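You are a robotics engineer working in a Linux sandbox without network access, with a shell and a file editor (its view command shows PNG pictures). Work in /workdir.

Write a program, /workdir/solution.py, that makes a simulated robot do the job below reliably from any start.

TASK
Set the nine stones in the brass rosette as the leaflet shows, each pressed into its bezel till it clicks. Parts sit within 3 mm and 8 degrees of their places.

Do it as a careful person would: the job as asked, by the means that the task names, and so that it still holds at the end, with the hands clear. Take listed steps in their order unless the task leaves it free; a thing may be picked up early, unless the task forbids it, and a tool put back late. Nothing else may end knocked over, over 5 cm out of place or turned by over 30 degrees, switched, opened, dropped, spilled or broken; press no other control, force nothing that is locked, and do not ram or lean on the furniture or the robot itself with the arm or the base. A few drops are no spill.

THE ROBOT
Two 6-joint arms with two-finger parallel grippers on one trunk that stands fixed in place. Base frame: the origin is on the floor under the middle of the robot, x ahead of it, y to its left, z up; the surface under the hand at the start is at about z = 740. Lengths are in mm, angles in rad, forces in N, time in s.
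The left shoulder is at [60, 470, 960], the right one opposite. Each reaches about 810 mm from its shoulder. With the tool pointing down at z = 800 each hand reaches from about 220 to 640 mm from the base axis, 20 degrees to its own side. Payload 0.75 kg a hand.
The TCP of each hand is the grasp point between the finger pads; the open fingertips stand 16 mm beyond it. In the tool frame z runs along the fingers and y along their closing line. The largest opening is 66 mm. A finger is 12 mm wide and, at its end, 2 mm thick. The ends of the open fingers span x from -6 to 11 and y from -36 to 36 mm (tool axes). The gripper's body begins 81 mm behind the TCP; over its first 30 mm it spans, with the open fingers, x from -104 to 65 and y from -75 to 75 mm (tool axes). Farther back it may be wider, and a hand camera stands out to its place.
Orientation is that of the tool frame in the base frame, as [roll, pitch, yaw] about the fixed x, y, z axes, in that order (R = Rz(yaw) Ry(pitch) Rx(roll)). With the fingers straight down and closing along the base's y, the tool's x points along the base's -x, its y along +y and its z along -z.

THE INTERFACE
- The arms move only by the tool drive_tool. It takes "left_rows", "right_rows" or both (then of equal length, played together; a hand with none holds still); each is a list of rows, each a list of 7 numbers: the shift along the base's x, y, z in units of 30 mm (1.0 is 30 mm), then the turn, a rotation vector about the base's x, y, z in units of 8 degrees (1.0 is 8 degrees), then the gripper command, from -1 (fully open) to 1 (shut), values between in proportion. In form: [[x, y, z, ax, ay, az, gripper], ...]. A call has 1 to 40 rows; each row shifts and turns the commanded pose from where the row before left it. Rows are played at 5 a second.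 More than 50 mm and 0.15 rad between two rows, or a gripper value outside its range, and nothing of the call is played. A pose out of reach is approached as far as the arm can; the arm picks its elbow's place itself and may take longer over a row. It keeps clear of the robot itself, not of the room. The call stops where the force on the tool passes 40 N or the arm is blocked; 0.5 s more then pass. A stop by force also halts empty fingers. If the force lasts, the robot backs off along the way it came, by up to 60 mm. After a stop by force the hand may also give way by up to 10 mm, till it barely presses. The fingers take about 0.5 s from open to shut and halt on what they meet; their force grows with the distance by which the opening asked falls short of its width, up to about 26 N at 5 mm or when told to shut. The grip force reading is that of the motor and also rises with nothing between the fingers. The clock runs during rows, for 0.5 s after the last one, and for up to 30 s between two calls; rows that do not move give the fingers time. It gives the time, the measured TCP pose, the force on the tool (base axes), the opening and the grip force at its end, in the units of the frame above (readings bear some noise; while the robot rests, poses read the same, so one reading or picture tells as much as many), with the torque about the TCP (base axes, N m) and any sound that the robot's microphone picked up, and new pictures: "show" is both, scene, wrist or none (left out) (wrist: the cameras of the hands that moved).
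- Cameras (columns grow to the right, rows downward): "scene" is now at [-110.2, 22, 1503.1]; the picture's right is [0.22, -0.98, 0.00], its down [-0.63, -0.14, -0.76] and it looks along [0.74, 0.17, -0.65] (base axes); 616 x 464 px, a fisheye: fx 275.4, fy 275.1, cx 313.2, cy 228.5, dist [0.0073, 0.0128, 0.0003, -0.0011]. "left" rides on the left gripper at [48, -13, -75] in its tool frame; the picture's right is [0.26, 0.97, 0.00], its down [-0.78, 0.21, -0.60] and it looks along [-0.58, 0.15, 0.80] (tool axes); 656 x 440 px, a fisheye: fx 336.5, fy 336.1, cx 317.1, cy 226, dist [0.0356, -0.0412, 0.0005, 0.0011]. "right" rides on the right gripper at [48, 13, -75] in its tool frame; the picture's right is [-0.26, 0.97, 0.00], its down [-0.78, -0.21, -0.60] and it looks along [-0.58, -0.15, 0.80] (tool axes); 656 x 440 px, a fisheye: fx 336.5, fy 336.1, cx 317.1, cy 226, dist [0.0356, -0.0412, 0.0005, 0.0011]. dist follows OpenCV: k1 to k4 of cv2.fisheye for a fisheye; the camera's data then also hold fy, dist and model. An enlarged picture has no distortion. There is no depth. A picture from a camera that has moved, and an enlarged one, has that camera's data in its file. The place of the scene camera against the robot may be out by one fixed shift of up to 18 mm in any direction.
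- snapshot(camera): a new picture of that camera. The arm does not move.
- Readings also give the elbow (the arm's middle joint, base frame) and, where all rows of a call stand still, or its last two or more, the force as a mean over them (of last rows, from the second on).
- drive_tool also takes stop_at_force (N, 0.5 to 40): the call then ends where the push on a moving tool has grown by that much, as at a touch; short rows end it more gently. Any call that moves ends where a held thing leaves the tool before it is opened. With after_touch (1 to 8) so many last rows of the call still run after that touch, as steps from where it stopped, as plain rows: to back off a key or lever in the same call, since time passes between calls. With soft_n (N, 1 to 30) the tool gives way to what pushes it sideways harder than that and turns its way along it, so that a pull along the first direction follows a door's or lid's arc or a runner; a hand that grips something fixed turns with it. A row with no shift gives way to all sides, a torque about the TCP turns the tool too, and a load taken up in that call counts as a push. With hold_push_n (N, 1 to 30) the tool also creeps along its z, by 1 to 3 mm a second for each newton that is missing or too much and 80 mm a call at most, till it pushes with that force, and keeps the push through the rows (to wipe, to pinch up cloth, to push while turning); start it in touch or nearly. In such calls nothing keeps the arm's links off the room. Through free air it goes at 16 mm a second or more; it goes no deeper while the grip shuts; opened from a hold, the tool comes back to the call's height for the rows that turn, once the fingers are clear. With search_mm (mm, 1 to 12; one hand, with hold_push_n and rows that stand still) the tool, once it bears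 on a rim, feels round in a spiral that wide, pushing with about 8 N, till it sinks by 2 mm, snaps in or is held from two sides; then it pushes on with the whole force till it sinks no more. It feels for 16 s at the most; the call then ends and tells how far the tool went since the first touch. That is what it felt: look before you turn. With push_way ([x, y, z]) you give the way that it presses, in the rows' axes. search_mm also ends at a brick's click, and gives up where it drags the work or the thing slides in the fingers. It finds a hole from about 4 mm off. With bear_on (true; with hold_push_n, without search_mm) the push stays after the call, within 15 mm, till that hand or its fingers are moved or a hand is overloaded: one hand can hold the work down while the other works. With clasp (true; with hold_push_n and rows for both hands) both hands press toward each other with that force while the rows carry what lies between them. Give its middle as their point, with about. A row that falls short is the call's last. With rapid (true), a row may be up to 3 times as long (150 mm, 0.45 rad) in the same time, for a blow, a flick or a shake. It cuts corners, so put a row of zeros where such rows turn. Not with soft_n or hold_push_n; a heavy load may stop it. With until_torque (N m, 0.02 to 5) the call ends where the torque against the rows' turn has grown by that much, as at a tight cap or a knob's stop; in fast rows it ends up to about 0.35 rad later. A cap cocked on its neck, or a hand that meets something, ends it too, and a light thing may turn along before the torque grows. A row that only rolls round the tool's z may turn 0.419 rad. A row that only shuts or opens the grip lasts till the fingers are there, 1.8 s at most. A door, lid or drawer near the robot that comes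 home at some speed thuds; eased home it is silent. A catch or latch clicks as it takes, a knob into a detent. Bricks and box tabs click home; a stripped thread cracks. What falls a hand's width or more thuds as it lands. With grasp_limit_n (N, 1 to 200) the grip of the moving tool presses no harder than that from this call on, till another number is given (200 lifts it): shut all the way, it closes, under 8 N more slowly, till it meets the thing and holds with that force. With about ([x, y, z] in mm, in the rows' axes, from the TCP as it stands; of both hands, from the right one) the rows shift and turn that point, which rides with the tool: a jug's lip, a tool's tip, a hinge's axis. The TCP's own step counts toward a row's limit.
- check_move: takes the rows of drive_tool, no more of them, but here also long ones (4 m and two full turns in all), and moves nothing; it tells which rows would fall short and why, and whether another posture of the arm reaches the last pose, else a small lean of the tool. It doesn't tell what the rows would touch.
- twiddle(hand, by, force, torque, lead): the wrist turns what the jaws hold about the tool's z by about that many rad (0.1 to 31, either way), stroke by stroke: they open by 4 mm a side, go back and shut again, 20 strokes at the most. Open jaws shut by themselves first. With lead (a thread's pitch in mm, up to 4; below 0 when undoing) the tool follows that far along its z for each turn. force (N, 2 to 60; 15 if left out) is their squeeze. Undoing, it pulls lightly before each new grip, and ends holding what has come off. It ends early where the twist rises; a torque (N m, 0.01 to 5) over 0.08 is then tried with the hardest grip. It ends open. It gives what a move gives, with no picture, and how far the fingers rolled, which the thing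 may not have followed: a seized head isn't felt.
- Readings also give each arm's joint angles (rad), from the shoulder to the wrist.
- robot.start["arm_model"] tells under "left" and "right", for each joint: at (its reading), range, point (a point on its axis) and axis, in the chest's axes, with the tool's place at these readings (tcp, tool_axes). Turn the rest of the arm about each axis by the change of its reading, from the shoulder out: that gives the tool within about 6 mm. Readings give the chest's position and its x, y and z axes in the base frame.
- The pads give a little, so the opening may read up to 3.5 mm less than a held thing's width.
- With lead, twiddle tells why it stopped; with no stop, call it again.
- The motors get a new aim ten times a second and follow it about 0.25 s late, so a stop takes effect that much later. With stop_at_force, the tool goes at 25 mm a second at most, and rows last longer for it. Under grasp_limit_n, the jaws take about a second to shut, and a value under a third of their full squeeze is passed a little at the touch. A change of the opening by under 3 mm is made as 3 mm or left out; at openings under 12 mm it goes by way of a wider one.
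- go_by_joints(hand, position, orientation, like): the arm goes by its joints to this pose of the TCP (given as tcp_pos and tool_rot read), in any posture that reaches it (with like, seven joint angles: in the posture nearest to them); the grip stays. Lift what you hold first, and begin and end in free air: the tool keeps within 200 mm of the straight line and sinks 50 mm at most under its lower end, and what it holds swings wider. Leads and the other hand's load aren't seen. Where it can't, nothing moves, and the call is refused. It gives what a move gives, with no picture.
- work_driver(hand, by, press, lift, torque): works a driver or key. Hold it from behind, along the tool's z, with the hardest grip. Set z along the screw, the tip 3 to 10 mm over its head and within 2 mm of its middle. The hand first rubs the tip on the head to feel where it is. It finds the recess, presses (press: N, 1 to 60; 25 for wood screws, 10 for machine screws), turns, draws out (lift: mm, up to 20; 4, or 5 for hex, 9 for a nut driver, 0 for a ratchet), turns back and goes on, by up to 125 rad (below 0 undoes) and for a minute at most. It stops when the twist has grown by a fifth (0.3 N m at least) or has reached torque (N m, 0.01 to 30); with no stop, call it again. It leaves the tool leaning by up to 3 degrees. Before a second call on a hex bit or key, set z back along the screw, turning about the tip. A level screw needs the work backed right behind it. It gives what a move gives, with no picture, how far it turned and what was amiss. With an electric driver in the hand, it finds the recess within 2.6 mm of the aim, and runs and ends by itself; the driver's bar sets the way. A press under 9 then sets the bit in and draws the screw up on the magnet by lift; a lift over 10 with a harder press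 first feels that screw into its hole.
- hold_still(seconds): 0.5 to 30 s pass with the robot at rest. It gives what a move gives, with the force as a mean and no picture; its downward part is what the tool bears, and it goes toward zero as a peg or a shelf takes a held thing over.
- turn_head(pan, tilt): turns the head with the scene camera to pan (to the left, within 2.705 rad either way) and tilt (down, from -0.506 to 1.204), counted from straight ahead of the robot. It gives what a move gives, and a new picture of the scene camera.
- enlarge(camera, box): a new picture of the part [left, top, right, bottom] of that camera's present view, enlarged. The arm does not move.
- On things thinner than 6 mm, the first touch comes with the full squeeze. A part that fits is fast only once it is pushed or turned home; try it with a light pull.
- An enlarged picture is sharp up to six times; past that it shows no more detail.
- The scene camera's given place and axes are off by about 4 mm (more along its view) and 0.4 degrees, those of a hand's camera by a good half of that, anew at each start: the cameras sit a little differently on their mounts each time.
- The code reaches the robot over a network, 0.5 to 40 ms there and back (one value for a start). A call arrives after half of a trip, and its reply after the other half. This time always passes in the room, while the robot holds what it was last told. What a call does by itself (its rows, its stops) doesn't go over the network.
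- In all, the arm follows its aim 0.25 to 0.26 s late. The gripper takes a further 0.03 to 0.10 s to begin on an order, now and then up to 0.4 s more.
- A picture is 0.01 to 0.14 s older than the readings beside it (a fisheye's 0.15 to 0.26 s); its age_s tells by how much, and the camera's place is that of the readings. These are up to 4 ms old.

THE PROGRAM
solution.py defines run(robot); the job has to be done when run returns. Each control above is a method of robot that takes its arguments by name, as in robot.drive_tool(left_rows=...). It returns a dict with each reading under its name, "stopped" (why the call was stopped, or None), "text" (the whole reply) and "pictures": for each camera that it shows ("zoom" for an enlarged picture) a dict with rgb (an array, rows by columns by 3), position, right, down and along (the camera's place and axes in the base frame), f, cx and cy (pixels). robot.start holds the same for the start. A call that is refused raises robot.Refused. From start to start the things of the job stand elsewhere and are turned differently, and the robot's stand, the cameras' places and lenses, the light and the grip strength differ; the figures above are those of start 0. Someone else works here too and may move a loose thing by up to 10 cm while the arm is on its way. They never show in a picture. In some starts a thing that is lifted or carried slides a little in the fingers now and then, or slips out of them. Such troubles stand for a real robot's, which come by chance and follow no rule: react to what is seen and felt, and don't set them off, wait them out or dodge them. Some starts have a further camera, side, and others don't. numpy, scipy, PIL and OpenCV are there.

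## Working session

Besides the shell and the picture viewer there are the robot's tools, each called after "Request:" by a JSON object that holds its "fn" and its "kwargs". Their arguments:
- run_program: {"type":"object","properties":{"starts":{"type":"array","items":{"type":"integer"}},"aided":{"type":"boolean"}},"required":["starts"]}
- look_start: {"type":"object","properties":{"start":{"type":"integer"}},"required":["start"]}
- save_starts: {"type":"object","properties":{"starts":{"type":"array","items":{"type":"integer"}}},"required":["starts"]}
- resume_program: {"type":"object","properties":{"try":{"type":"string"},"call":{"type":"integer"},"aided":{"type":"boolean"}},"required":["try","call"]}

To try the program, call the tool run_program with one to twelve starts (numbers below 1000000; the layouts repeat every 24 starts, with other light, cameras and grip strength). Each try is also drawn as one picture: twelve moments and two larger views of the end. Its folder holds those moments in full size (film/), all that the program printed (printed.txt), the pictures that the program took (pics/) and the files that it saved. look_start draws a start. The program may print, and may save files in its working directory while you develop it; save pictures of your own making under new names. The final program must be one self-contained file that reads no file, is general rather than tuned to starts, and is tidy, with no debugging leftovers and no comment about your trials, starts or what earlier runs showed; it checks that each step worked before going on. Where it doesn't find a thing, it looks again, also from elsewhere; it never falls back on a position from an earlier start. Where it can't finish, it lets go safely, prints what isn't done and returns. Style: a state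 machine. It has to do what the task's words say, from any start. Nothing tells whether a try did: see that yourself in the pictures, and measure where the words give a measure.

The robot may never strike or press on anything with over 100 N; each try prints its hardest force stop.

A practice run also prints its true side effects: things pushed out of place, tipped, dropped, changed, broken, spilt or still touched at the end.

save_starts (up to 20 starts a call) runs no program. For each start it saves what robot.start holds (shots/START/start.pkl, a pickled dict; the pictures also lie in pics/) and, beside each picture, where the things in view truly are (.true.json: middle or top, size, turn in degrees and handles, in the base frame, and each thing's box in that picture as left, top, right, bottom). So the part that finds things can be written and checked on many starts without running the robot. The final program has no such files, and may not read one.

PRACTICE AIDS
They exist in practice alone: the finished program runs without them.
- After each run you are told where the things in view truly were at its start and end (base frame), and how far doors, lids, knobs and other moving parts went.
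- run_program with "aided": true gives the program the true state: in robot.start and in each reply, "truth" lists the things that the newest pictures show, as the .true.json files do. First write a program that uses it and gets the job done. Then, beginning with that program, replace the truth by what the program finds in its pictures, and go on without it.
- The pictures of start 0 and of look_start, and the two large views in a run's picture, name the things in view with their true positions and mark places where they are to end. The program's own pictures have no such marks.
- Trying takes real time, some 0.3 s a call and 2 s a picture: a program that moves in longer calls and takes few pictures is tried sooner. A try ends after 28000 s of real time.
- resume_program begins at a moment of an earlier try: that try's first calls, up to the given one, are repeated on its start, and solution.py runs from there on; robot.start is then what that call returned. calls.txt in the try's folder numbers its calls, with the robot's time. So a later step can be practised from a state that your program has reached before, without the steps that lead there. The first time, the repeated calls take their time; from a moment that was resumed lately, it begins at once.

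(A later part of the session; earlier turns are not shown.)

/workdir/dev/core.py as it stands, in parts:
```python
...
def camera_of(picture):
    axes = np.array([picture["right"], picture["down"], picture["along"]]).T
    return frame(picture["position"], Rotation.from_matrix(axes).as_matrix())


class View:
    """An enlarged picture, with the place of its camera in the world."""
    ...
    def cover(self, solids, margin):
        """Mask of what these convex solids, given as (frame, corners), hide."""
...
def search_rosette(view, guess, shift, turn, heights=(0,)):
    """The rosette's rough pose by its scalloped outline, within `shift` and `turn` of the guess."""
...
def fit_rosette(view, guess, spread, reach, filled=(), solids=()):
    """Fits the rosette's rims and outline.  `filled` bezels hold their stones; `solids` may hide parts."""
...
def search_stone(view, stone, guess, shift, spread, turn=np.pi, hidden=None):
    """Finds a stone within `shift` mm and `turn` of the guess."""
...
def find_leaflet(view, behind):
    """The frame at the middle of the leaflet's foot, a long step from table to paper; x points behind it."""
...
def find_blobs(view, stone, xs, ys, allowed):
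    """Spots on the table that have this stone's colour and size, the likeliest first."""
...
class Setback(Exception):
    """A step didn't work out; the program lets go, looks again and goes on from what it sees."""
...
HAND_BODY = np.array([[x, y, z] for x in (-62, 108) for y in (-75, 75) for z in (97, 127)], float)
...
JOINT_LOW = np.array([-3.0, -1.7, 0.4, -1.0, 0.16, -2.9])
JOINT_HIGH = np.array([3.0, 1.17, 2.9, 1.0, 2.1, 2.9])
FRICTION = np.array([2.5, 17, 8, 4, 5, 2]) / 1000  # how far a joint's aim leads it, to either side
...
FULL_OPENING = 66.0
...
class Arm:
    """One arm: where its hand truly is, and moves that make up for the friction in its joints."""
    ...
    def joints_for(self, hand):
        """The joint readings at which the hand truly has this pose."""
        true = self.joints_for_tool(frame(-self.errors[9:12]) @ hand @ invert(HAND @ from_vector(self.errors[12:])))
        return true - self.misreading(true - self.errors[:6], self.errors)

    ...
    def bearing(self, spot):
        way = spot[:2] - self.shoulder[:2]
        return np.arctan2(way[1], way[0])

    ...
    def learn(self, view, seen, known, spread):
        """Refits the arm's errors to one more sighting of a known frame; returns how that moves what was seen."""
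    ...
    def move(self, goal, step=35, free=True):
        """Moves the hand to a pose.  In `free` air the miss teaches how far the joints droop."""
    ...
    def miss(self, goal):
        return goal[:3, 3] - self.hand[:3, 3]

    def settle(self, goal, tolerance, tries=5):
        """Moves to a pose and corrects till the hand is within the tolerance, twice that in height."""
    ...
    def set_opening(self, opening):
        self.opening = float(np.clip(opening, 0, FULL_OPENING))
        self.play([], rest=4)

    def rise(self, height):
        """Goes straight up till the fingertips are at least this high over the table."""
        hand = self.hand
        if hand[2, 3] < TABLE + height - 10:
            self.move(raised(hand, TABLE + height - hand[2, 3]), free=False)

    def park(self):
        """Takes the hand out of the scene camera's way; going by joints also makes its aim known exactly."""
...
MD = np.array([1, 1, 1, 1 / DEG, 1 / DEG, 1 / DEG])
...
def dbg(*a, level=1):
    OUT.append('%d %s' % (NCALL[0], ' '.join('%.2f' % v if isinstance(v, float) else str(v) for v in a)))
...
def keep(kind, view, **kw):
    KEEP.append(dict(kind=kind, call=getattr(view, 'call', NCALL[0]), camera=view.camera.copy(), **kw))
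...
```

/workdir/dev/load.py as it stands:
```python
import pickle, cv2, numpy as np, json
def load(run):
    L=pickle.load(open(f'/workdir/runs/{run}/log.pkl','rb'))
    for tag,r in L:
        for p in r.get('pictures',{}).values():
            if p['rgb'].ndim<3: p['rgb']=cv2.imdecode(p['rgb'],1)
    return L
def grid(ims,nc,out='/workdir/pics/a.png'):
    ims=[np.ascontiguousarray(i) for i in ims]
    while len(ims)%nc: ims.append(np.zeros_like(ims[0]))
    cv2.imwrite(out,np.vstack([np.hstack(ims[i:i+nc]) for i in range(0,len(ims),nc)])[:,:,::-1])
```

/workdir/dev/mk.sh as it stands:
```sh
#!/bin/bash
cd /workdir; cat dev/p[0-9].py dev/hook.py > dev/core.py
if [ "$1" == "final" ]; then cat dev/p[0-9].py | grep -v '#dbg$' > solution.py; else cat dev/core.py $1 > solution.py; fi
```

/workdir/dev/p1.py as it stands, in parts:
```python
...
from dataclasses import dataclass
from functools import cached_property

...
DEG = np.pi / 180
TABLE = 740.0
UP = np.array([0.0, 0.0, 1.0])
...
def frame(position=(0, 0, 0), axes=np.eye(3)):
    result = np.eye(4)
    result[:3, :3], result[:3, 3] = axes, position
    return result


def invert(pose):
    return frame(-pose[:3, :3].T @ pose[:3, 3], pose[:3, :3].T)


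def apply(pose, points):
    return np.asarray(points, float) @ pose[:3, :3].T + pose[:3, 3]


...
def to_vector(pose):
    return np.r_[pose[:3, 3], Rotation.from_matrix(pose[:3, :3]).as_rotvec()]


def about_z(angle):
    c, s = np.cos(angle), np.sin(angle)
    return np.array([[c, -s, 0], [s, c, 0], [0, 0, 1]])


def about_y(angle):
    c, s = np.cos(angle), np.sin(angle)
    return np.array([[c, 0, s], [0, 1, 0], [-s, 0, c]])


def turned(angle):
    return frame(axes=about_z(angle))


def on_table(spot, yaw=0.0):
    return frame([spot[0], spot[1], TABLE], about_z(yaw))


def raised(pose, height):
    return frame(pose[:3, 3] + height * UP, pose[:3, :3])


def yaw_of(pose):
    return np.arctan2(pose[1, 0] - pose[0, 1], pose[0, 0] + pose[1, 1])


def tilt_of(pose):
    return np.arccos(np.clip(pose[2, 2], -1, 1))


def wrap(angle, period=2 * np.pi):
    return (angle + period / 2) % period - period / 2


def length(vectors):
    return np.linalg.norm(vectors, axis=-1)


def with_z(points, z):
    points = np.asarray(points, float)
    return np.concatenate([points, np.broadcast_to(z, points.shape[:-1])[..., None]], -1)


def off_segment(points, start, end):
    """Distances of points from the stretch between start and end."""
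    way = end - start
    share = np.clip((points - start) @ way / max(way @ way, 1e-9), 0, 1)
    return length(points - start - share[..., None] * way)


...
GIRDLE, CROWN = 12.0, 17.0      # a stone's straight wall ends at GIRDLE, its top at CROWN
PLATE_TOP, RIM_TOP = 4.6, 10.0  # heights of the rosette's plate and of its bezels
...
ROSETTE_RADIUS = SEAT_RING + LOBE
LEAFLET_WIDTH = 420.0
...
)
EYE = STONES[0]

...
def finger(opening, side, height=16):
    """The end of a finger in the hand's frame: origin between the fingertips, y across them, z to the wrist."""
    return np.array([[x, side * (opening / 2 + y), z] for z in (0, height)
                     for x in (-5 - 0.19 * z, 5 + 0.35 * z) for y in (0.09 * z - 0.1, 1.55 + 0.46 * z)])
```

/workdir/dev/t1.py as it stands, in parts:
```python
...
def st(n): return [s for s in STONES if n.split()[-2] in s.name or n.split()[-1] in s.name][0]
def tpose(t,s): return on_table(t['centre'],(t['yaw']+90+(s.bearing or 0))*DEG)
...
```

```bash
cd /workdir; sed -i 's/JOINT_HIGH = np.array(\[3.0, 1.17,/JOINT_HIGH = np.array([3.0, 1.21,/' dev/p3.py; sed -i 's/^from functools import cached_property/from enum import Enum, auto\nfrom functools import cached_property/' dev/p1.py
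cat > dev/p4.py <<'E'

# ---------------------------------------------------------------- the table, seen from the head

AREA_X, AREA_Y = np.arange(190, 780.0, 2), np.arange(-520, 520.0, 2)
AREA = with_z(np.stack(np.meshgrid(AREA_X, AREA_Y), -1), TABLE)


def upright(pose):
    return frame(pose[:3, 3], about_z(yaw_of(pose)))


def apart(first, second):
    """Distance along the table, and turn, between two frames."""
    return length(first[:2, 3] - second[:2, 3]), abs(wrap(yaw_of(first) - yaw_of(second)))


class Scene:
    """The scene camera, held still, and where it has last seen each thing."""

    def __init__(self, robot):
        self.robot = robot
        self.lens = robot.turn_head(pan=0.0, tilt=0.87)["pictures"]["scene"]
        self.camera = camera_of(self.lens)
        self.rosette = None
        self.leaflet = None
        self.loose = {}

    def look(self, points):
        """An enlarged view that holds these points."""
        local = apply(invert(self.camera), np.reshape(points, (-1, 3)))
        off = length(local[:, :2]) + 1e-9
        pixels = self.lens["f"] * local[:, :2] * (np.arctan2(off, local[:, 2]) / off)[:, None]
        half = max(np.ptp(pixels, axis=0).max() / 2, 52)
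        middle = (pixels.min(0) + pixels.max(0)) / 2 + [self.lens["cx"], self.lens["cy"]]
        middle = np.clip(middle, half, np.array(self.lens["rgb"].shape[1::-1]) - half)
        box = [int(edge) for edge in (*(middle - half), *(middle + half))]
        return View(self.robot.enlarge(camera="scene", box=box)["pictures"]["zoom"], self.camera)

    def survey(self, filled):
        """Brings the places of the rosette and of the stones that aren't set up to date."""
        overview = self.look(AREA[[0, 0, -1, -1], [0, -1, 0, -1]])
        self.find_rosette(overview, filled)
        overview.camera = self.camera
        if self.leaflet is None:
            self.leaflet = find_leaflet(overview, self.rosette[:2, 3] + [200, 0])
        behind = apply(invert(self.leaflet), AREA)
        allowed = (behind[..., 0] < 0) | (abs(behind[..., 1]) > LEAFLET_WIDTH / 2 + 100)
        for stone in filled:
            allowed &= length(AREA[..., :2] - (self.rosette @ stone.seat)[:2, 3]) > stone.radius + 6
        off_brass = length(AREA[..., :2] - self.rosette[:2, 3]) > ROSETTE_RADIUS + 2
        spots = {stone: find_blobs(overview, stone, AREA_X, AREA_Y, allowed & (off_brass | (stone is not CITRINE)))
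                 for stone in STONES if stone not in filled}
        self.loose = {stone: pose for stone, pose in self.loose.items()
                      if any(length(spot - pose[:2, 3]) < 11 for spot in spots.get(stone, ()))}
        for stone in spots:
            if stone not in self.loose:
                self.find_stone(stone, spots[stone])

    def find_rosette(self, overview, filled):
        if self.rosette is not None:
            fit = fit_rosette(overview, self.rosette, (9, 9, 0.1, 1e-4, 1e-4, 0.1), 5, filled)
            distance, turn = apart(fit.pose, self.rosette)
            if fit.share > 0.5 and distance < 1.5 and turn < DEG:
                return
        guess = search_rosette(overview, on_table((480, 0)), 350, np.pi / 8)
        view = self.look(guess[:3, 3])
        first = self.leaflet is None
        guess = search_rosette(view, guess, 16, 6 * DEG, (-20, -10, 0, 10, 20) if first else (0,))
        spread = (20, 20, 20, 0.01, 0.01, 0.1) if first else (20, 20, 0.1, 1e-4, 1e-4, 0.1)
        fit = max((fit_rosette(view, guess @ turned(k * np.pi / 4), spread, 4, filled) for k in range(8)),
                  key=lambda fit: fit.share)
        dbg('scene rosette', fit.share, to_vector(fit.pose) * MD)  #dbg
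        if fit.share < 0.5:
            raise Setback("the rosette isn't to be seen")
        self.rosette = on_table(fit.pose[:2, 3], yaw_of(fit.pose))
        if first:   # the rosette lies flat on the table, which corrects the camera's height and tilt
            self.camera = self.rosette @ invert(fit.pose) @ self.camera

    def find_stone(self, stone, spots):
        for spot in spots:
            if any(length(spot - pose[:2, 3]) < 12 for pose in self.loose.values()):
                continue
            guess = on_table(spot)
            view = self.look(guess[:3, 3])
            fit = search_stone(view, stone, guess, 12, (20, 20, 0.3, 0.01, 0.01, 1))
            dbg('scene', stone.name, fit.share, to_vector(fit.pose) * MD)  #dbg
            keep('scene stone', view, stone=stone.name, guess=guess, pose=fit.pose, share=fit.share)  #dbg
            if fit.share > 0.72:
                self.loose[stone] = upright(fit.pose)
                return

E
sed -i 's/^EYE = STONES\[0\]/EYE, CITRINE = STONES[0], STONES[-1]/' dev/p1.py
cat > dev/p5.py <<'E'

# ---------------------------------------------------------------- planning

LEANS = np.array([0, 8, 14, 20, 25, 30, 35, 40, 44, 48]) * DEG
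WORK_REACH = 495.0      # of the rosette's middle from the working arm's shoulder
PICK_REACH = 545.0      # of a stone that is laid ready for that arm
DECK_EDGE = 180.0       # the robot's own deck ends at this x
HOVER = 45.0            # of the fingertips over a grip, for a look at it
CARRY = 29.0            # of a carried stone over the table
SPOTS = np.stack(np.meshgrid(np.arange(270, 641.0, 15), np.arange(-390, 391.0, 15)), -1).reshape(-1, 2)


def leaning(lean):
    """From an upright grip to the hand's frame, with the fingers pointing forward by `lean`."""
    return frame([3 * np.sin(lean), 0, 0], about_y(-lean))


def is_clear(arm, scene, hand, opening):
    """Whether the hand stays off the leaflet, which leans back, and off the robot's deck."""
    body = apply(invert(scene.leaflet) @ hand, HAND_BODY)
    if np.any((body[:, 0] > 0.4 * body[:, 2] - 10) & (abs(body[:, 1]) < LEAFLET_WIDTH / 2 + 80)):
        return False
    fingers = apply(hand, np.r_[finger(opening, -1, 55), finger(opening, 1, 55)])
    return fingers[:, 0].min() - arm.errors[9] > DECK_EDGE


def crowding(scene, stone, hand, opening):
    """By how much the open fingers come too near to other stones."""
    ends = apply(hand, np.r_[finger(opening, -1, 13), finger(opening, 1, 13)])[:, :2]
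    gaps = [length(ends - pose[:2, 3]).min() - other.radius for other, pose in scene.loose.items() if other is not stone]
    return max(0.0, 5 - min(gaps, default=5))


def open_for(grip):
    return min(grip.width + 16, FULL_OPENING)


def plan_grasp(arm, scene, stone, pose, lean, extra=lambda hand: 0.0):
    """The cheapest way for this arm to take a stone at this lean, as (cost, grip, hand), or None."""
    options = []
    for grip in stone.grips:
        hand = upright(pose) @ grip.place @ leaning(lean)
        margin = min(arm.margin(hand), arm.margin(raised(hand, HOVER)) + 0.03)
        if margin > 0 and is_clear(arm, scene, hand, open_for(grip)):
            cost = (grip.risk + 3 * max(0.0, 0.07 - margin) + 0.02 * abs(arm.joints_for(hand)[5])
                    + 0.2 * crowding(scene, stone, hand, open_for(grip)) + extra(hand))
            options.append((cost, grip, hand))
    return min(options, key=lambda option: option[0], default=None)


def seat_turn(arm, rosette, stone, held):
    """The turn, among those in which the stone fits its bezel, that suits the arm best, and its cost."""
    def cost(turn):
        hand = rosette @ stone.seat @ turned(turn) @ invert(held)
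        return 0.03 * abs(arm.joints_for(hand)[5]) + (10 if arm.margin(hand) < 0.02 else 0)

    return min((cost(turn), turn) for turn in np.arange(stone.symmetry) * 2 * np.pi / stone.symmetry)


def plan_setting(arm, scene, stone, pose):
    """A grasp from straight above with which the stone can also be put into its bezel, or None."""
    plan = plan_grasp(arm, scene, stone, pose, 0.0,
                      lambda hand: seat_turn(arm, scene.rosette, stone, invert(hand) @ upright(pose))[0])
    return plan if plan and plan[0] < 5 else None


def track_gap(rosette, goal, spots):
    """How far these spots stay from the rosette, loop and all, as it slides straight to the goal."""
    loop = rosette[:2, 0] * 106
    return np.minimum(off_segment(spots, rosette[:2, 3], goal) - ROSETTE_RADIUS,
                      off_segment(spots, rosette[:2, 3] + loop, goal + loop) - 12)


def in_the_way(scene, goal):
    return [stone for stone, pose in scene.loose.items()
            if 0 < track_gap(scene.rosette, scene.rosette[:2, 3], pose[:2, 3])
            and track_gap(scene.rosette, goal, pose[:2, 3]) < stone.radius + 6]


def plan_workplace(arms, scene):
    """The arm that is to set the stones, and the spot where the rosette is to lie meanwhile."""
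    options = []
    for arm in arms:
        passes = sum(arm.distance(pose[:2, 3]) > PICK_REACH + 30 for pose in scene.loose.values())
        for spot in [scene.rosette[:2, 3], *SPOTS]:
            if spot[0] > 345 and abs(spot[1]) < 330 and 380 < arm.distance(spot) <= WORK_REACH:
                slide = length(spot - scene.rosette[:2, 3])
                options.append((slide + 40 * len(in_the_way(scene, spot)) + 25 * passes, arm, spot))
    return min(options, key=lambda option: option[0])[1:]


def set_down_pose(arm, hand, held, spot):
    """The hand's pose that stands the held stone on this spot; a leaning hand faces away from its shoulder."""
    stone = hand @ held
    heading = arm.bearing(stone[:2, 3]) if tilt_of(hand) < 4 * DEG else yaw_of(hand)
    return on_table(spot, yaw_of(stone) + arm.bearing(spot) - heading) @ invert(held)


def plan_shift(arms, worker, scene, stone, workplace):
    """How to bring a stone off the rosette's track and toward the worker, as (arm, lean, spot), or None."""
    pose = scene.loose[stone]
    others = [other[:2, 3] for name, other in scene.loose.items() if name is not stone]
    room = np.min([length(SPOTS - other) for other in others] + [np.full(len(SPOTS), 100.0)], 0)
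    gap = track_gap(scene.rosette, workplace, SPOTS)
    costs = (0.02 * np.maximum(worker.distance(SPOTS) - PICK_REACH, 0) + 0.002 * length(SPOTS - pose[:2, 3])
             + 0.01 * np.maximum(75 - room, 0) + 0.01 * np.maximum(55 - gap, 0))
    order = [k for k in costs.argsort() if room[k] > 52 and gap[k] > 36 and length(SPOTS[k] - pose[:2, 3]) > 25]
    options = []
    for arm in arms:
        for lean in LEANS:
            plan = plan_grasp(arm, scene, stone, pose, lean)
            if plan is None:
                continue
            cost, grip, hand = plan
            for k in order:
                if arm.distance(SPOTS[k]) < 600 + 180 * lean:
                    end = set_down_pose(arm, hand, invert(hand) @ pose, SPOTS[k])
                    if arm.margin(end) > 0.03 and is_clear(arm, scene, end, open_for(grip)):
                        options.append((cost + costs[k] + 0.5 * lean, arm, lean, SPOTS[k]))
                        break
    return min(options, key=lambda option: option[0])[1:] if options else None


def plan_slide(arm, scene, goal, height):
    """A grip on the rosette's middle, and the farthest pose toward the goal that it can be slid to with it."""
    start = scene.rosette
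    turn = wrap(yaw_of(goal) - yaw_of(start))
    for share in (1, 0.8, 0.6, 0.4, 0.2):
        end = on_table(start[:2, 3] + share * (goal[:2, 3] - start[:2, 3]), yaw_of(start) + share * turn)
        options = []
        for lean in LEANS:
            for heading in arm.bearing(start[:2, 3]) + np.arange(-40, 41, 5) * DEG:
                grip = frame([0, 0, height + 5 * np.sin(lean)], about_z(heading - yaw_of(start))) @ leaning(lean)
                margin = min(arm.margin(pose @ grip) for pose in (start, end, raised(start, HOVER), raised(end, HOVER)))
                if margin > 0 and all(is_clear(arm, scene, pose @ grip, 56) for pose in (start, end)):
                    twist = max(abs(arm.joints_for(pose @ grip)[3]) for pose in (start, end))
                    options.append((lean + 8 * max(0.0, 0.08 - margin) + 0.2 * twist, grip))
        if options:
            return min(options, key=lambda option: option[0])[1], end
    raise Setback("the rosette is out of the %s arm's reach" % arm.side)


def plan_views(arm, scene, count):
    """Poses, as unlike each other as may be, from which the hand's camera sees the rosette."""
    middle = scene.rosette[:3, 3]
    options = []
    for heading in arm.bearing(middle) + np.array([0, -35, 35, -70, 70]) * DEG:
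        for lean in np.array([0, 15, 30]) * DEG:
            for distance in (90, 130, 190):
                axes = about_z(heading) @ about_y(-lean)
                hand = frame(middle + axes @ (np.array([44.5, 0, -91]) + (distance + 90) * about_y(-0.38)[:, 2]), axes)
                if hand[2, 3] > TABLE + 65 and arm.margin(hand) > 0.1 and is_clear(arm, scene, hand, FULL_OPENING):
                    options.append(hand)
    chosen = options[:1]
    while 0 < len(chosen) < min(count, len(options)):
        taken = np.array([arm.joints_for(hand) for hand in chosen])
        chosen.append(max(options, key=lambda hand: length((arm.joints_for(hand) - taken) * [3, 2, 1, 1, 1, 1]).min()))
    return chosen

E
cat > dev/p6.py <<'E'

# ---------------------------------------------------------------- the job

class State(Enum):
    SURVEY = auto()     # park the arms and look over the table
    DECIDE = auto()     # choose the next step from what was seen
    SLIDE = auto()      # slide the rosette to the workplace, or back
    SHIFT = auto()      # move a stone out of the rosette's way, or into the worker's reach
    PICK = auto()       # take the next stone
    INSERT = auto()     # lower it into its bezel and let go
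    PRESS = auto()      # press it home
    RECOVER = auto()    # let go safely after a setback
    FINISH = auto()
    END = auto()


class Job:
    def __init__(self, robot):
        self.robot = robot
        self.arms = [Arm(robot, side) for side in ("left", "right")]
        self.scene = None
        self.worker = None      # the arm that sets the stones
        self.workplace = None
        self.home = None        # where the rosette lay at first
        self.filled = []
        self.stone = None       # the one being dealt with
        self.held = None        # its frame in the hand
        self.rosette = None     # as the hand's camera has last seen it
        self.goal = None        # of a slide
        self.setbacks = 0

    def run(self):
        steps = {State.SURVEY: self.survey, State.DECIDE: self.decide, State.SLIDE: self.slide,
                 State.SHIFT: self.shift, State.PICK: self.pick, State.INSERT: self.insert,
                 State.PRESS: self.press, State.RECOVER: self.recover, State.FINISH: self.finish}
        state = State.SURVEY
        while state is not State.END:
            dbg('==', state.name, self.stone and self.stone.name)  #dbg
            try:
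                state = steps[state]()
            except (Setback, self.robot.Refused) as trouble:
                print("Setback:", trouble)
                dbg('SETBACK', trouble)  #dbg
                self.setbacks += 1
                state = State.END if self.setbacks > 3 else State.RECOVER

    # States

    def survey(self):
        for arm in self.arms:
            arm.park()
        self.scene = self.scene or Scene(self.robot)
        self.scene.survey(self.filled)
        if self.home is None:
            self.home = self.scene.rosette
            self.worker, self.workplace = plan_workplace(self.arms, self.scene)
            dbg('worker', self.worker.side, self.workplace, self.scene.leaflet[:2, 3])  #dbg
        return State.DECIDE

    def decide(self):
        scene = self.scene
        if len(self.filled) == len(STONES):
            distance, turn = apart(scene.rosette, self.home)
            if distance < 2 and turn < DEG:
                return State.FINISH
            self.goal = self.home
            return State.SLIDE
        if self.worker.distance(scene.rosette[:2, 3]) > WORK_REACH + 8:
            blocking = in_the_way(scene, self.workplace)
            if blocking:
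                self.stone = blocking[0]
                return State.SHIFT
            self.goal = on_table(self.workplace, yaw_of(scene.rosette))
            return State.SLIDE
        self.workplace = scene.rosette[:2, 3]
        self.stone = STONES[len(self.filled)]
        if self.stone not in scene.loose:
            raise Setback("the %s isn't to be seen" % self.stone.name)
        return State.PICK if plan_setting(self.worker, scene, self.stone, scene.loose[self.stone]) else State.SHIFT

    def slide(self):
        arm, scene = self.worker, self.scene
        self.calibrate(arm)
        grip, end = plan_slide(arm, scene, self.goal, PLATE_TOP + (7.0 if self.filled else 0.5))
        dbg('slide', arm.side, 'lean', tilt_of(grip) / DEG, end[:2, 3])  #dbg
        arm.opening = 58.0
        self.rosette = scene.rosette
        arm.move(raised(self.rosette @ grip, HOVER))
        self.see_rosette(arm, arm.look(), 20, learn=True)
        arm.settle(raised(self.rosette @ grip, 18), 1.5)
        self.see_rosette(arm, arm.look(), 8, learn=True)
        arm.settle(raised(self.rosette @ grip, 6), 1.0)
        arm.move(self.rosette @ grip, free=False)
        dbg('at grip', arm.miss(self.rosette @ grip), arm.force)  #dbg
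        arm.set_opening(0)
        dbg('gripped', arm.width, arm.force)  #dbg
        if not 33 < arm.width < 47:
            raise Setback("the fingers missed the rosette")
        self.see_rosette(arm, arm.look(), 8)
        goal = end @ invert(arm.hand.dot(invert(arm.hand)) @ invert(arm.hand) @ on_table(self.rosette[:2, 3], yaw_of(self.rosette)))
        start = arm.hand
        count = int(length(arm.miss(goal)) / 35) + 1
        for share in np.arange(1, count + 1) / count:
            part = frame(start[:3, 3] + share * (goal[:3, 3] - start[:3, 3]), goal[:3, :3])
            arm.move(part, step=12, free=False)
            dbg('slid', arm.miss(part), arm.force, arm.width)  #dbg
        self.see_rosette(arm, arm.look(), 8) if False else None
        arm.set_opening(56)
        arm.rise(60)
        return State.SURVEY

    def shift(self):
        stone, scene = self.stone, self.scene
        plan = plan_shift(self.arms, self.worker, scene, stone, self.workplace)
        if plan is None:
            raise Setback("neither hand can take the %s" % stone.name)
        arm, lean, spot = plan
        dbg('shift', arm.side, lean / DEG, spot)  #dbg
        self.take(arm, lambda pose, extra: plan_grasp(arm, scene, stone, pose, lean, extra))
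        goal = set_down_pose(arm, arm.hand, self.held, spot)
        arm.move(raised(goal, CARRY), step=25)
        self.see_held(arm, arm.look(), 5)
        goal = set_down_pose(arm, arm.hand, self.held, spot)
        arm.settle(raised(goal, 7), 2.0)
        arm.move(raised(goal, -0.5), step=10, free=False)
        dbg('down', arm.miss(goal), arm.force)  #dbg
        self.let_go(arm)
        return State.SURVEY

    def pick(self):
        arm = self.worker
        self.take(arm, lambda pose, extra: plan_setting(arm, self.scene, self.stone, pose))
        return State.INSERT

    def insert(self):
        arm, stone = self.worker, self.stone
        self.rosette = self.scene.rosette
        turn = seat_turn(arm, self.rosette, stone, self.held)[1]

        def over_seat(height):
            return raised(self.rosette @ stone.seat @ turned(turn), height) @ invert(self.held)

        def watch(reach, learn=False):
            view = arm.look()
            self.see_held(arm, view, 3)
            self.see_rosette(arm, view, reach, learn)
            offset = to_vector(invert(self.rosette @ stone.seat @ turned(turn)) @ arm.hand @ self.held)
            dbg('OFFSET', offset * MD, arm.force)  #dbg
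            return offset

        arm.move(over_seat(CARRY - PLATE_TOP), step=25)
        watch(20, learn=True)
        arm.settle(over_seat(14), 1.0)
        watch(4)
        for _ in range(4):
            arm.settle(over_seat(8.5), 0.25)
            offset = watch(3)
            if length(offset[:2]) < 0.4 and abs(offset[5]) < DEG:
                break
        arm.settle(over_seat(6.4), 0.25, 3)
        arm.move(over_seat(1.0), step=5, free=False)
        offset = watch(3)
        if offset[2] > 3.5:
            raise Setback("the %s didn't go into its bezel" % stone.name)
        self.let_go(arm, 25)
        return State.PRESS

    def press(self):
        arm, stone = self.worker, self.stone
        view = arm.look()
        self.see_rosette(arm, view, 4)
        arm.set_opening(0)
        seat = self.rosette @ stone.seat
        top = frame(seat[:3, 3] + CROWN * UP, about_z(yaw_of(arm.hand)))
        arm.settle(raised(top, 6), 0.6)
        for depth in range(0, 20, 2):
            arm.move(raised(top, -depth), free=False)
            dbg('press', depth, arm.miss(top), arm.force)  #dbg
            if "click" in arm.text or arm.force[2] > 30:
                break
        arm.move(raised(top, 25), free=False)
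        arm.set_opening(50)
        view = arm.look()
        self.see_rosette(arm, view, 4)
        fit = search_stone(view, stone, self.rosette @ stone.seat, 3, (5, 5, 5, 0.1, 0.1, 0.2), turn=0)
        dbg('SEATED', fit.share, to_vector(invert(self.rosette @ stone.seat) @ fit.pose) * MD)  #dbg
        self.filled.append(stone)
        return State.SURVEY

    def recover(self):
        for arm in self.arms:
            if not arm.parked:
                self.let_go(arm)
        return State.SURVEY

    def finish(self):
        print("All nine stones are set.")
        return State.END

    # Steps that the states share

    def calibrate(self, arm):
        """Before an arm's first use, views of the rosette tell how its readings are off."""
        if arm.sightings:
            return
        self.rosette = self.scene.rosette
        for hand in plan_views(arm, self.scene, 5):
            arm.move(hand)
            self.see_rosette(arm, arm.look(), 40, learn=True)

    def see_rosette(self, arm, view, reach, learn=False):
        """Finds the rosette in a hand's view, within about `reach` mm of where it was."""
        solids = [] if self.held is None else [(arm.hand @ self.held, self.stone.corners)]
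        spread = (20, 20, 20, 0.05, 0.05, 0.1)
        fit = fit_rosette(view, self.rosette, spread, min(reach, 5), self.filled, solids)
        if fit.share < 0.6:
            guess = search_rosette(view, self.rosette, max(reach, 20), 14 * DEG, (-24, -12, 0, 12, 24))
            fit = fit_rosette(view, guess, spread, 5, self.filled, solids)
        dbg('  rosette', fit.share, fit.count, to_vector(invert(self.rosette) @ fit.pose) * MD)  #dbg
        keep('rosette', view, guess=self.rosette, pose=fit.pose, share=fit.share, filled=len(self.filled))  #dbg
        if fit.share < 0.45 or fit.count < 120:
            raise Setback("the rosette isn't where it was")
        self.rosette = fit.pose
        if learn:
            self.rosette = arm.learn(view, fit.pose, self.scene.rosette, (1, 1, 0.6, 0.004, 0.004, 0.005)) @ fit.pose

    def see_held(self, arm, view, shift):
        """Finds the stone between the fingers, where it may have turned or slid."""
        stone = self.stone
        if arm.width < 8:
            self.held = None
            raise Setback("the %s isn't in the hand" % stone.name)
        guess = arm.hand @ self.held
        hidden = view.cover([(arm.hand, finger(arm.width, side, 40)[::1]) for side in ()], 0)
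        fit = search_stone(view, stone, guess, shift, (5, 5, 1, 0.03, 0.03, 0.3), turn=30 * DEG)
        dbg('  held', fit.share, fit.count, to_vector(invert(guess) @ fit.pose) * MD, 'in hand', to_vector(invert(arm.hand) @ fit.pose) * MD, arm.width)  #dbg
        keep('held', view, stone=stone.name, guess=guess, pose=fit.pose, share=fit.share, hand=arm.hand, width=arm.width)  #dbg
        if fit.share < 0.5:
            raise Setback("the %s has slipped" % stone.name)
        self.held = invert(arm.hand) @ fit.pose

    def take(self, arm, planner):
        """Picks up the stone; `planner` gives the grasp for the pose in which it is seen."""
        stone = self.stone
        self.calibrate(arm)
        known = pose = self.scene.loose.pop(stone)
        plan = planner(pose, lambda hand: 0.0)
        if plan is None:
            raise Setback("the %s is out of reach" % stone.name)
        _, grip, hand = plan
        place = invert(upright(pose)) @ hand
        dbg('take', arm.side, 'risk', grip.risk, 'width', grip.width, 'q', arm.joints_for(hand))  #dbg
        arm.opening = open_for(grip)
        for height, shift in ((HOVER, 25), (19, 8)):
            arm.settle(raised(upright(pose) @ place, height), height / 10, 3)
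            view = arm.look()
            fit = search_stone(view, stone, upright(pose), shift, (20, 20, shift / 5, 0.01, 0.01, 1), turn=25 * DEG)
            dbg('  stone', fit.share, fit.count, to_vector(invert(upright(pose)) @ fit.pose) * MD)  #dbg
            keep('stone', view, stone=stone.name, guess=upright(pose), pose=fit.pose, share=fit.share)  #dbg
            if fit.share < 0.6:
                raise Setback("the %s isn't where it was" % stone.name)
            pose = fit.pose
            if height == HOVER:
                pose = arm.learn(view, pose, known, (2, 2, 1, 1, 1, 1)) @ pose
        hand = upright(pose) @ place
        arm.settle(raised(hand, 5), 0.8)
        arm.settle(hand, 0.6, 3)
        dbg('at grip', arm.miss(hand), arm.force)  #dbg
        self.held = invert(arm.hand) @ upright(pose)
        arm.set_opening(0)
        dbg('gripped', arm.width, 'of', grip.width, arm.force)  #dbg
        arm.move(raised(arm.hand, CARRY), step=20)
        self.see_held(arm, arm.look(), 6)

    def let_go(self, arm, height=50):
        arm.set_opening(arm.width + 10)
        self.held = None
        arm.move(raised(arm.hand, height), step=20, free=False)


def run(robot):
    Job(robot).run()
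E
dev/mk.sh; cat > dev/t5.py <<'E'
import sys,time,json; sys.path.insert(0,'dev')
from core import *
from t1 import st,tpose
from load import load
class R: start={h+k:v for h in('left','right') for k,v in {'_tool_rot':[3.14,0,3.14],'_tcp_pos':[300,-100,1000],'_width':66,'_contact_force':[0,0,0]}.items()}|{'text':''}
class S: pass
for s in range(12):
    T=load(f'008_start{s}')[3][1]['truth']; arms=[Arm(R,'left'),Arm(R,'right')]; sc=S(); t0=time.time()
    c=[t for t in json.load(open(f'shots/{s}/pics/000_scene.true.json'))['things'] if 'rosette' in t['name']][0]['centre']
    sc.rosette=on_table([c[0]-10,c[1]]); sc.leaflet=on_table([725,c[1]]); sc.loose={st(t['name']):tpose(t,st(t['name'])) for t in T if 'rosette' not in t['name']}
    w,wp=plan_workplace(arms,sc); o=[]; nv=[len(plan_views(a,sc,5)) for a in arms]
    def sh(k):
        p=plan_shift(arms,w,sc,k,wp)
        if p is None: o.append(k.name.split()[-1][:4]+' NONE'); return False
        o.append('%s:%s%d(%d)'%(k.name.split()[-1][:4],p[0].side[0],round(p[1]/DEG),length(p[2]-sc.loose[k][:2,3]))); sc.loose[k]=on_table(p[2],yaw_of(sc.loose[k])); return True
    for k in in_the_way(sc,wp): sh(k)
    for i in range(3):
        if length(sc.rosette[:2,3]-wp)>1: g,e=plan_slide(w,sc,on_table(wp),5); o.append('SLIDE%d(%d)'%(round(tilt_of(g)/DEG),length(e[:2,3]-sc.rosette[:2,3]))); sc.rosette=e
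    for k in STONES:
        for i in range(4):
            if plan_setting(w,sc,k,sc.loose[k]) or not sh(k): break
        del sc.loose[k]
    print(s,w.side,wp,nv,' '.join(o),'%.0fs'%(time.time()-t0))
E
python3 dev/t5.py
```

```text
0 left [420. 135.] [5, 5] squa:l0(65) oblo:l0(93) SLIDE14(130) drop:r0(101) hexa:l14(95) oval:r0(317) marq:r0(184) trap:r25(355) 5s
1 left [420. 135.] [5, 5] tria:l0(88) SLIDE14(130) eye:l30(169) oblo:r0(85) marq:r0(262) squa:r8(226) trap:r14(355) 3s
2 right [ 435. -150.] [5, 5] SLIDE8(117) eye:l14(219) oblo:l0(245) drop:l0(321) hexa:l0(195) marq:r30(140) tria:l20(320) 3sTraceback (most recent call last):
  File "/workdir/dev/t5.py", line 21, in <module>
    if plan_setting(w,sc,k,sc.loose[k]) or not sh(k): break
                           ~~~~~~~~^^^
KeyError: Stone(name='citrine triangle', outline=array([[ 14.5,   2.7],
       [ -4.9,  13.9],
       [ -9.5,  11.2],
       [ -9.5, -11.2],
       [ -4.9, -13.9],
       [ 14.5,  -2.7]]), domed=False, symmetry=3, bearing=225, hue=83, chroma=0.64)
```

```bash
cd /workdir; sed -i 's/        for i in range(4):/        if k not in sc.loose: continue\n        for i in range(4):/' dev/t5.py; python3 dev/t5.py | tail -9
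```

```text
3 left [435. 180.] [5, 5] oblo:l0(123) hexa:l0(166) SLIDE30(181) SLIDE0(45) marq:r8(318) squa:r0(139) trap:r0(241) 3s
4 right [ 435. -150.] [5, 5] trap:r0(93) SLIDE30(187) eye:l0(72) oblo:l8(252) drop:l0(101) hexa:l0(216) squa:r14(93) tria:l0(353) 4s
5 left [435. 150.] [5, 5] tria:l0(70) hexa:l0(130) SLIDE14(133) oval:r0(327) marq:r0(107) squa:r8(241) trap:r30(296) 3s
6 right [ 450. -180.] [5, 5] SLIDE0(92) eye:l0(174) oblo:l8(218) drop:l0(321) hexa:l0(160) 3s
7 left [420. 135.] [5, 5] marq:l0(133) SLIDE14(130) hexa:l14(85) oval:r0(279) squa:r25(293) trap:l44(69) trap:l30(189) 3s
8 right [ 390. -135.] [5, 5] eye:r0(106) SLIDE0(122) oblo:l0(149) hexa:l20(323) tria:l0(199) 3s
9 right [ 480. -210.] [5, 5] SLIDE8(152) eye:l30(352) drop:l0(194) hexa:l0(332) 2s
10 left [435. 150.] [5, 5] hexa:l0(71) SLIDE14(133) oblo:l30(150) oval:r0(187) squa:r20(295) trap:r0(248) 3s
11 left [390. 105.] [5, 5] hexa:l0(146) SLIDE14(136) oblo:r0(237) marq:r0(352) squa:r0(137) 3s
```

Request:
{"fn": "run_program", "kwargs": {"starts": [0]}}

```text
start 0: the program ran to its end; ended at 250 s after 205 calls; force stops 0; side effects: none; picture: runs/009_start0/film.png
truly, at the start (base frame, mm): turquoise drop stone middle [378.0, -89.0, 748.0], turned -37.0 degrees; carnelian square stone middle [335.0, 108.0, 749.0], turned 18.0 degrees; lapis oval stone middle [510.0, -261.0, 749.0], turned 2.0 degrees; citrine triangle stone middle [434.0, 354.0, 749.0], turned 7.0 degrees; jade oblong stone middle [462.0, 173.0, 749.0], turned -63.0 degrees; rose quartz marquise stone middle [460.0, -131.0, 749.0], turned 110.0 degrees; onyx hexagon stone middle [635.0, 203.0, 749.0], turned 42.0 degrees; amethyst trapeze stone middle [642.0, -170.0, 748.0], turned 26.0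 degrees; glass eye cabochon middle [470.0, 259.0, 749.0], turned 70.0 degrees; brass rosette middle [520.0, 40.0, 745.0], turned -90.0 degrees
truly, at the end (base frame, mm): turquoise drop stone middle [378.0, -89.0, 748.0], turned -37.0 degrees; carnelian square stone middle [268.0, 102.0, 749.0], turned 11.0 degrees; lapis oval stone middle [510.0, -261.0, 749.0], turned 2.0 degrees; citrine triangle stone middle [434.0, 354.0, 749.0], turned 7.0 degrees; jade oblong stone middle [535.0, 221.0, 749.0], turned -54.0 degrees; rose quartz marquise stone middle [460.0, -131.0, 749.0], turned 110.0 degrees; onyx hexagon stone middle [635.0, 203.0, 749.0], turned 42.0 degrees; amethyst trapeze stone middle [642.0, -170.0, 748.0], turned 26.0 degrees; glass eye cabochon middle [419.0, 131.0, 755.0], turned 47.0 degrees; brass rosette middle [428.0, 131.0, 745.0], turned -91.0 degrees; wall charm leaflet middle [808.0, 71.0, 873.0], turned -89.0 degrees
Setback: the glass eye isn't where it was
Setback: the glass eye didn't go into its bezel
Setback: the glass eye didn't go into its bezel
Setback: the glass eye isn't where it was
```

```bash
cd /workdir; grep -v settle runs/009_start0/dbg.txt | cut -c1-170 | sed 's/  */ /g' | head -150
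```

```text
0 == SURVEY None
5 scene rosette 0.98 [514.33 42.67 747.56 0.16 0.16 -0.08]
6 scene glass eye 0.99 [475.53 262.02 740.04 0.12 -0.25 0.11]
7 scene jade oblong 0.95 [467.53 176.44 739.96 -0.26 0.12 26.52]
8 scene turquoise drop 1.00 [381.32 -88. 739.96 -0.18 -0.12 52.51]
9 scene onyx hexagon 0.93 [640.11 205.84 739.95 0.64 0.05 -16.22]
10 scene lapis oval 0.93 [ 515.28 -258.41 739.95 0.02 0.19 -0.21]
11 scene rose quartz marquise 0.88 [ 464.63 -128.49 740.01 -0.12 -0.17 -23.46]
12 scene carnelian square 1.00 [339.93 111.73 740.03 -0.1 -0.3 -27.07]
13 scene amethyst trapeze 0.97 [ 648.71 -168.08 739.99 0.25 -0.16 161.09]
14 scene citrine triangle 0.98 [440.9 356.02 739.99 -0.19 0.11 -37.76]
14 worker left [420. 135.] [722.33 78.67]
14 == DECIDE None
14 == SHIFT jade oblong
14 shift left 0.00 [540. 225.]
16 fingers left 0.99 [ 0.12 -2.33 1.86]
16 rosette 0.83 899 [ 8.79 6.15 -1.82 4.45 -3.72 -2.44]
16 learn left before [ 8.79 6.15 -1.82 4.45 -3.72 -2.44] after [-0.06 -0.47 0.26 -0.1 0.33 0.18]
18 rosette 0.95 1031 [-0.45 -0.99 -0.16 -0.21 -0.13 -0.05]
18 learn left before [-0.51 -1.46 0.11 -0.31 0.2 0.13] after [-0.15 -0.22 0.01 0.01 -0.02 -0. ]
20 rosette 0.88 952 [-2.7 0.97 -1.33 0.18 -0.06 -0.04]
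20 learn left before [-2.85 0.75 -1.32 0.19 -0.08 -0.04] after [-0.34 0.07 -0.11 -0.01 -0.05 -0.01]
22 rosette 0.96 1027 [ 0.26 -0.41 0.14 -0.09 -0.01 0.1 ]
22 learn left before [-0.07 -0.34 0.03 -0.1 -0.06 0.09] after [-0.1 -0.21 -0.04 -0.06 -0.03 0.07]
24 rosette 0.94 979 [ 0.14 -1.35 0.13 0.09 0.32 -0.17]
24 learn left before [ 0.04 -1.56 0.1 0.03 0.29 -0.11] after [-0.15 -0.67 0.16 0.01 0.2 -0.07]
24 take left risk 0.03 width 16.00 q [ 0.68 0.8 1.35 -0.1 1. -0.48]
26 stone 0.97 215 [-0.95 0.69 1.08 -0.06 0.69 0.02]
26 learn left before [-0.95 0.69 1.08 -0.06 0.69 0.02] after [-0.91 0.61 0.81 -0.07 0.68 0.01]
30 stone 0.94 205 [ 0.31 0.04 -0.43 -0.15 -2.42 0.34]
34 at grip [-0.06 -0.52 -0.03] [-4.37 3.02 0.87]
35 gripped 15.00 of 16.00 [-3.03 2.26 0.93]
37 held 0.91 199 [ 0.85 0.19 0.66 -0.75 -2.99 0.97] in hand [ 0.28 0.58 -5.86 1.61 -3.35 90.87] 15.00
39 held 0.92 201 [-0.04 -0.07 -0.27 0.07 0.29 -0.15] in hand [ 0.36 0.56 -6.13 1.44 -3.07 90.72] 15.00
41 down [ 1.11 0.28 -0.64] [ 1.4 -1.49 10.52]
43 == SURVEY jade oblong
47 scene jade oblong 1.00 [540.22 223.55 740. -0.12 0.39 36.59]
47 == DECIDE jade oblong
47 == SHIFT carnelian square
47 shift left 0.00 [270. 105.]
47 take left risk 0.04 width 22.00 q [ 0.95 0.67 1.6 -0.1 0.87 0.43]
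49 stone 1.00 215 [-0.83 -1.58 1.59 -0.11 0.11 0.23]
49 learn left before [-0.83 -1.58 1.59 -0.11 0.11 0.23] after [-0.95 -1.32 1.02 -0.08 0.16 0.21]
52 stone 0.99 218 [-0.24 0.05 -0.23 0.28 0.11 0.05]
56 at grip [ 0.58 -0.41 0.97] [ 0.61 -0.55 1.49]
57 gripped 21.00 of 22.00 [0.34 0.11 7.57]
59 held 0.98 215 [0.35 0.29 0.38 0.71 0.55 0.01] in hand [ 1.06 0.18 -5.15 0.52 0.38 0.44] 21.00
61 held 0.95 208 [-0.03 0.02 0.07 0.4 0.02 0.06] in hand [ 1.03 0.2 -5.08 0.92 0.4 0.5 ] 21.00
66 down [-0.49 0.57 -0.97] [-1.81 1.87 12.78]
68 == SURVEY carnelian square
72 scene carnelian square 1.00 [272.27 105.83 740.03 -0.07 -0.19 -34.01]
72 == DECIDE carnelian square
72 == SLIDE carnelian square
72 slide left lean 14.00 [420. 135.]
74 rosette 0.76 537 [ 0.17 -0.36 0.02 -0.27 -0.17 -0.04]
74 learn left before [ 0.17 -0.36 0.02 -0.27 -0.17 -0.04] after [ 0.14 -0.23 -0.1 -0.21 -0.12 -0.03]
76 rosette 0.73 422 [-0.53 0.3 0.09 -0.05 0.12 -0.07]
76 learn left before [-0.39 0.07 -0. -0.26 -0. -0.11] after [-0.2 -0.07 -0.02 -0.25 -0.02 -0.09]
79 at grip [-1.22 0.4 -2.33] [-5.4 4.98 1.45]
80 gripped 43.20 [-2.46 2.17 3.62]
81 rosette 0.64 328 [ 1.26 -0.6 -0.27 -0.11 0. -0.58]
82 slid [-0.39 0.09 1.44] [ 7.55 -7.95 -5.23] 43.20
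83 slid [ 1.28 -0.65 1.92] [ 6.54 -6.37 -6.47] 43.20
84 slid [ 2.38 -2.08 2.33] [ 5.19 -5.78 -8.14] 43.20
85 slid [ 0.73 -2.02 2.53] [ 4.89 -5.35 -9.66] 43.20
87 == SURVEY carnelian square
91 scene rosette 0.98 [421.27 134.36 739.99 -0. 0. -1.05]
91 == DECIDE carnelian square
91 == PICK glass eye
91 take left risk 0.08 width 37.16 q [ 0.52 0.69 1.57 -0.1 0.89 0.03]
93 stone 0.00 0 [0. 0. 0. 0. 0. 0.]
93 SETBACK the glass eye isn't where it was
93 == RECOVER glass eye
95 == SURVEY glass eye
98 scene glass eye 0.92 [546.67 323.41 740.02 0.15 -0.19 -0.17]
98 == DECIDE glass eye
98 == PICK glass eye
98 take left risk 0.08 width 37.20 q [ 0.34 0.81 1.33 -0.1 1.01 0.03]
100 stone 0.99 257 [-1.63 2.39 1.34 0.24 0.23 0.13]
100 learn left before [-1.63 2.39 1.34 0.24 0.23 0.13] after [-0.8 2.04 1.18 0.28 0.22 0.11]
102 stone 0.97 253 [-0.32 0.01 -0.29 0.2 0.45 -1.12]
109 at grip [ 0.42 -0.23 0.38] [-3.64 1.78 0.75]
110 gripped 35.80 of 37.20 [-3.43 1.14 0.81]
112 held 0.95 247 [ 0.18 0.04 -0.44 -0.2 0.68 -2.69] in hand [ 0.64 -0.07 -6.56 -0.76 0.68 12.8 ] 35.80
112 == INSERT glass eye
114 held 0.93 242 [ 0.02 0.03 -0.03 0.17 -0.34 -0.52] in hand [ 0.65 -0.04 -6.59 -0.56 0.36 12.28] 35.80
114 rosette 0.68 415 [ 0.09 -0.24 -1.3 0.1 0.02 0.06]
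114 learn left before [ 0.09 -0.24 -1.3 0.1 0.02 0.06] after [ 0.13 -0.17 -0.86 0.08 0. 0.05]
114 OFFSET [-2.69 -0.05 24.42 -0.15 -0.08 -0.55] [-2.87 2.87 0.48]
117 held 0.93 242 [-0.08 0.01 0.1 0.25 0. -1.06] in hand [ 0.57 -0.04 -6.49 -0.31 0.39 11.22] 35.80
117 rosette 0.65 360 [-0.07 -0.19 -0.14 -0.06 -0.05 0.03]
117 OFFSET [-0.88 -0.17 13.89 0.12 0.36 -0.74] [-3.46 3.32 0.58]
123 held 0.98 253 [ 0.05 -0.04 -0.03 -0.68 -0.44 0.18] in hand [ 0.63 -0.07 -6.52 -0.94 -0.12 11.4 ] 35.80
123 rosette 0.62 330 [ 0.04 0.08 0.17 -0.02 0.02 0.01]
123 OFFSET [ 1.14 -0.92 9.29 -0.77 -0.89 0.37] [ 3.35 -3.93 -3.04]
129 held 0.95 246 [ 0.05 0.01 -0.03 0.26 -0.38 -0.42] in hand [ 0.68 -0.06 -6.56 -0.65 -0.48 10.99] 35.80
129 rosette 0.65 353 [ 0.4 0.21 -0.18 -0.03 0.01 0.05]
129 OFFSET [ 1.41 -2.03 12.01 0.12 -0.71 0.01] [ 0.1 -0.34 -2.9 ]
135 held 0.93 242 [-0.04 0.02 0.04 0.26 0.26 0.17] in hand [ 0.63 -0.04 -6.52 -0.41 -0.2 11.16] 35.80
135 rosette 0.64 357 [ 0.08 -0.13 0.03 0. -0.01 -0.11]
135 OFFSET [-1.61 -0.09 11.16 0.17 0.58 0.38] [ 0.61 -0.49 -3.14]
141 held 0.96 248 [ 0.04 0.04 -0.03 0.25 0.15 0.09] in hand [ 0.66 0.01 -6.55 -0.18 -0.02 11.24] 35.80
141 rosette 0.65 334 [ 0.21 -0.09 0.11 -0.05 0.07 0.06]
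141 OFFSET [ 3.63 1.03 8.14 -0.01 -0.77 0.3 ] [-1.1 0.74 0.75]
146 held 0.93 243 [ 1.42 -0.35 0.78 -2.32 -6.81 -3.09] in hand [ 2.12 -0.05 -5.77 -1.82 -7.03 8.15] 35.80
146 rosette 0.61 307 [-0.57 -0. 0.13 0.1 -0.04 0.03]
146 OFFSET [ 2.65 -0.72 5.34 -2.53 -7.36 -3.24] [ 0.18 -1.26 11.74]
146 SETBACK the glass eye didn't go into its bezel
146 == RECOVER glass eye
148 == SURVEY glass eye
152 scene glass eye 0.73 [431.21 134.71 740. -0.31 -0.15 -3.18]
152 == DECIDE glass eye
152 == PICK glass eye
152 take left risk 0.08 width 37.16 q [ 0.78 0.8 1.36 -0.1 0.99 -0.02]
154 stone 0.76 198 [-7.04 -2.28 7.7 -0.25 -0.46 1.34]
154 learn left before [-7.04 -2.28 7.7 -0.25 -0.46 1.34] after [-6.82 -2.29 6.96 -0.23 -0.45 1.33]
156 stone 0.69 179 [ 0.48 -0.61 -0.94 0.18 0.17 -3.09]
161 at grip [ 1.92 -2.15 4.91] [-1.17 0.92 1.33]
162 gripped 44.00 of 37.16 [-3.03 3.65 1.03]
164 held 0.95 247 [-2.31 2.34 -1.87 0.31 -0.34 1.57] in hand [-0.37 0.13 -3.46 0.13 -0.58 41.97] 35.80
164 == INSERT glass eye
166 held 0.92 239 [ 0.01 -0.02 -0.06 -0.22 -0.07 2.43] in hand [-0.35 0.11 -3.52 -0.08 -0.73 44.4 ] 35.80
166 rosette 0.67 390 [ 0.88 0.09 -1.69 0.06 0.06 -0.01]
166 learn left before [ 0.88 0.09 -1.69 0.06 0.06 -0.01] after [ 0.57 0.04 -0.86 0.04 0.04 0.01]
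166 OFFSET [-2.79 1.34 22.75 -0.14 0.32 2.35] [ 0.76 -1. 0.65]
169 held 0.97 252 [-0.06 0.03 0.08 0.11 0.19 -0.42] in hand [-0.42 0.09 -3.44 -0.05 -0.51 43.98] 35.80
169 rosette 0.64 348 [-0.02 0.05 -0.05 -0.04 -0.01 0.07]
169 OFFSET [ 0.34 -0.08 14.51 -0.13 0.56 -0.04] [ 4.19 -4.14 -2.38]
175 held 0.97 251 [ 0.02 0.01 0. -0.03 -0.19 -0.38] in hand [-0.41 0.11 -3.44 -0.01 -0.7 43.6 ] 35.80
175 rosette 0.62 318 [-0.09 0.08 -0.06 -0.12 -0.06 0. ]
175 OFFSET [ 0.55 0.83 9.72 0.06 -0.52 -0.4 ] [ 4.22 -4.32 -2.64]
181 held 0.98 254 [-0.04 -0. 0.04 -0.02 0.25 -0.22] in hand [-0.44 0.08 -3.4 -0.12 -0.47 43.38] 35.80
181 rosette 0.65 323 [-0.15 0.06 -0.02 0.07 0.04 -0.03]
181 OFFSET [ 0.31 0.75 7.86 -0.09 0.38 0.18] [ 1.38 -1.31 -2.33]
187 held 0.93 242 [-0.01 -0.02 0.03 -0.42 -0.2 -2.03] in hand [-0.43 0.06 -3.37 -0.43 -0.81 41.35] 35.80
187 rosette 0.66 314 [-0.25 0.14 -0.29 0.17 0.02 -0.01]
187 OFFSET [-1.33 -0.27 7.3 -0.48 0.02 -1.83] [-0.9 1.34 -0.03]
193 held 0.97 250 [-0.01 0.02 -0.02 0.41 0.32 0.85] in hand [-0.45 0.07 -3.39 -0.16 -0.36 42.2 ] 35.80
193 rosette 0.64 326 [ 0.35 -0.11 0.34 -0.04 -0.05 0.04]
193 OFFSET [0.17 0.56 7.9 0.47 0.12 0.66] [ 4.37 -4.09 -2.95]
196 held 0.95 247 [ 0.22 -0.46 0.28 -4.21 -3.69 -0.73] in hand [ 0.02 -0.12 -3.11 -2.81 -5.43 41.43] 35.80
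196 rosette 0.60 287 [ 0.52 -0.55 0.2 -0.19 0. -0.07]
196 OFFSET [ 1.16 -1.34 5.18 -4.01 -3.94 -0.74] [-7.99 8.33 11.09]
196 SETBACK the glass eye didn't go into its bezel
196 == RECOVER glass eye
198 == SURVEY glass eye
202 scene rosette 0.92 [422.24 133.92 740.06 -0. -0. -1.09]
203 scene glass eye 0.81 [428.64 135.57 740.1 0.24 -0.68 -25.08]
203 == DECIDE glass eye
203 == PICK glass eye
```

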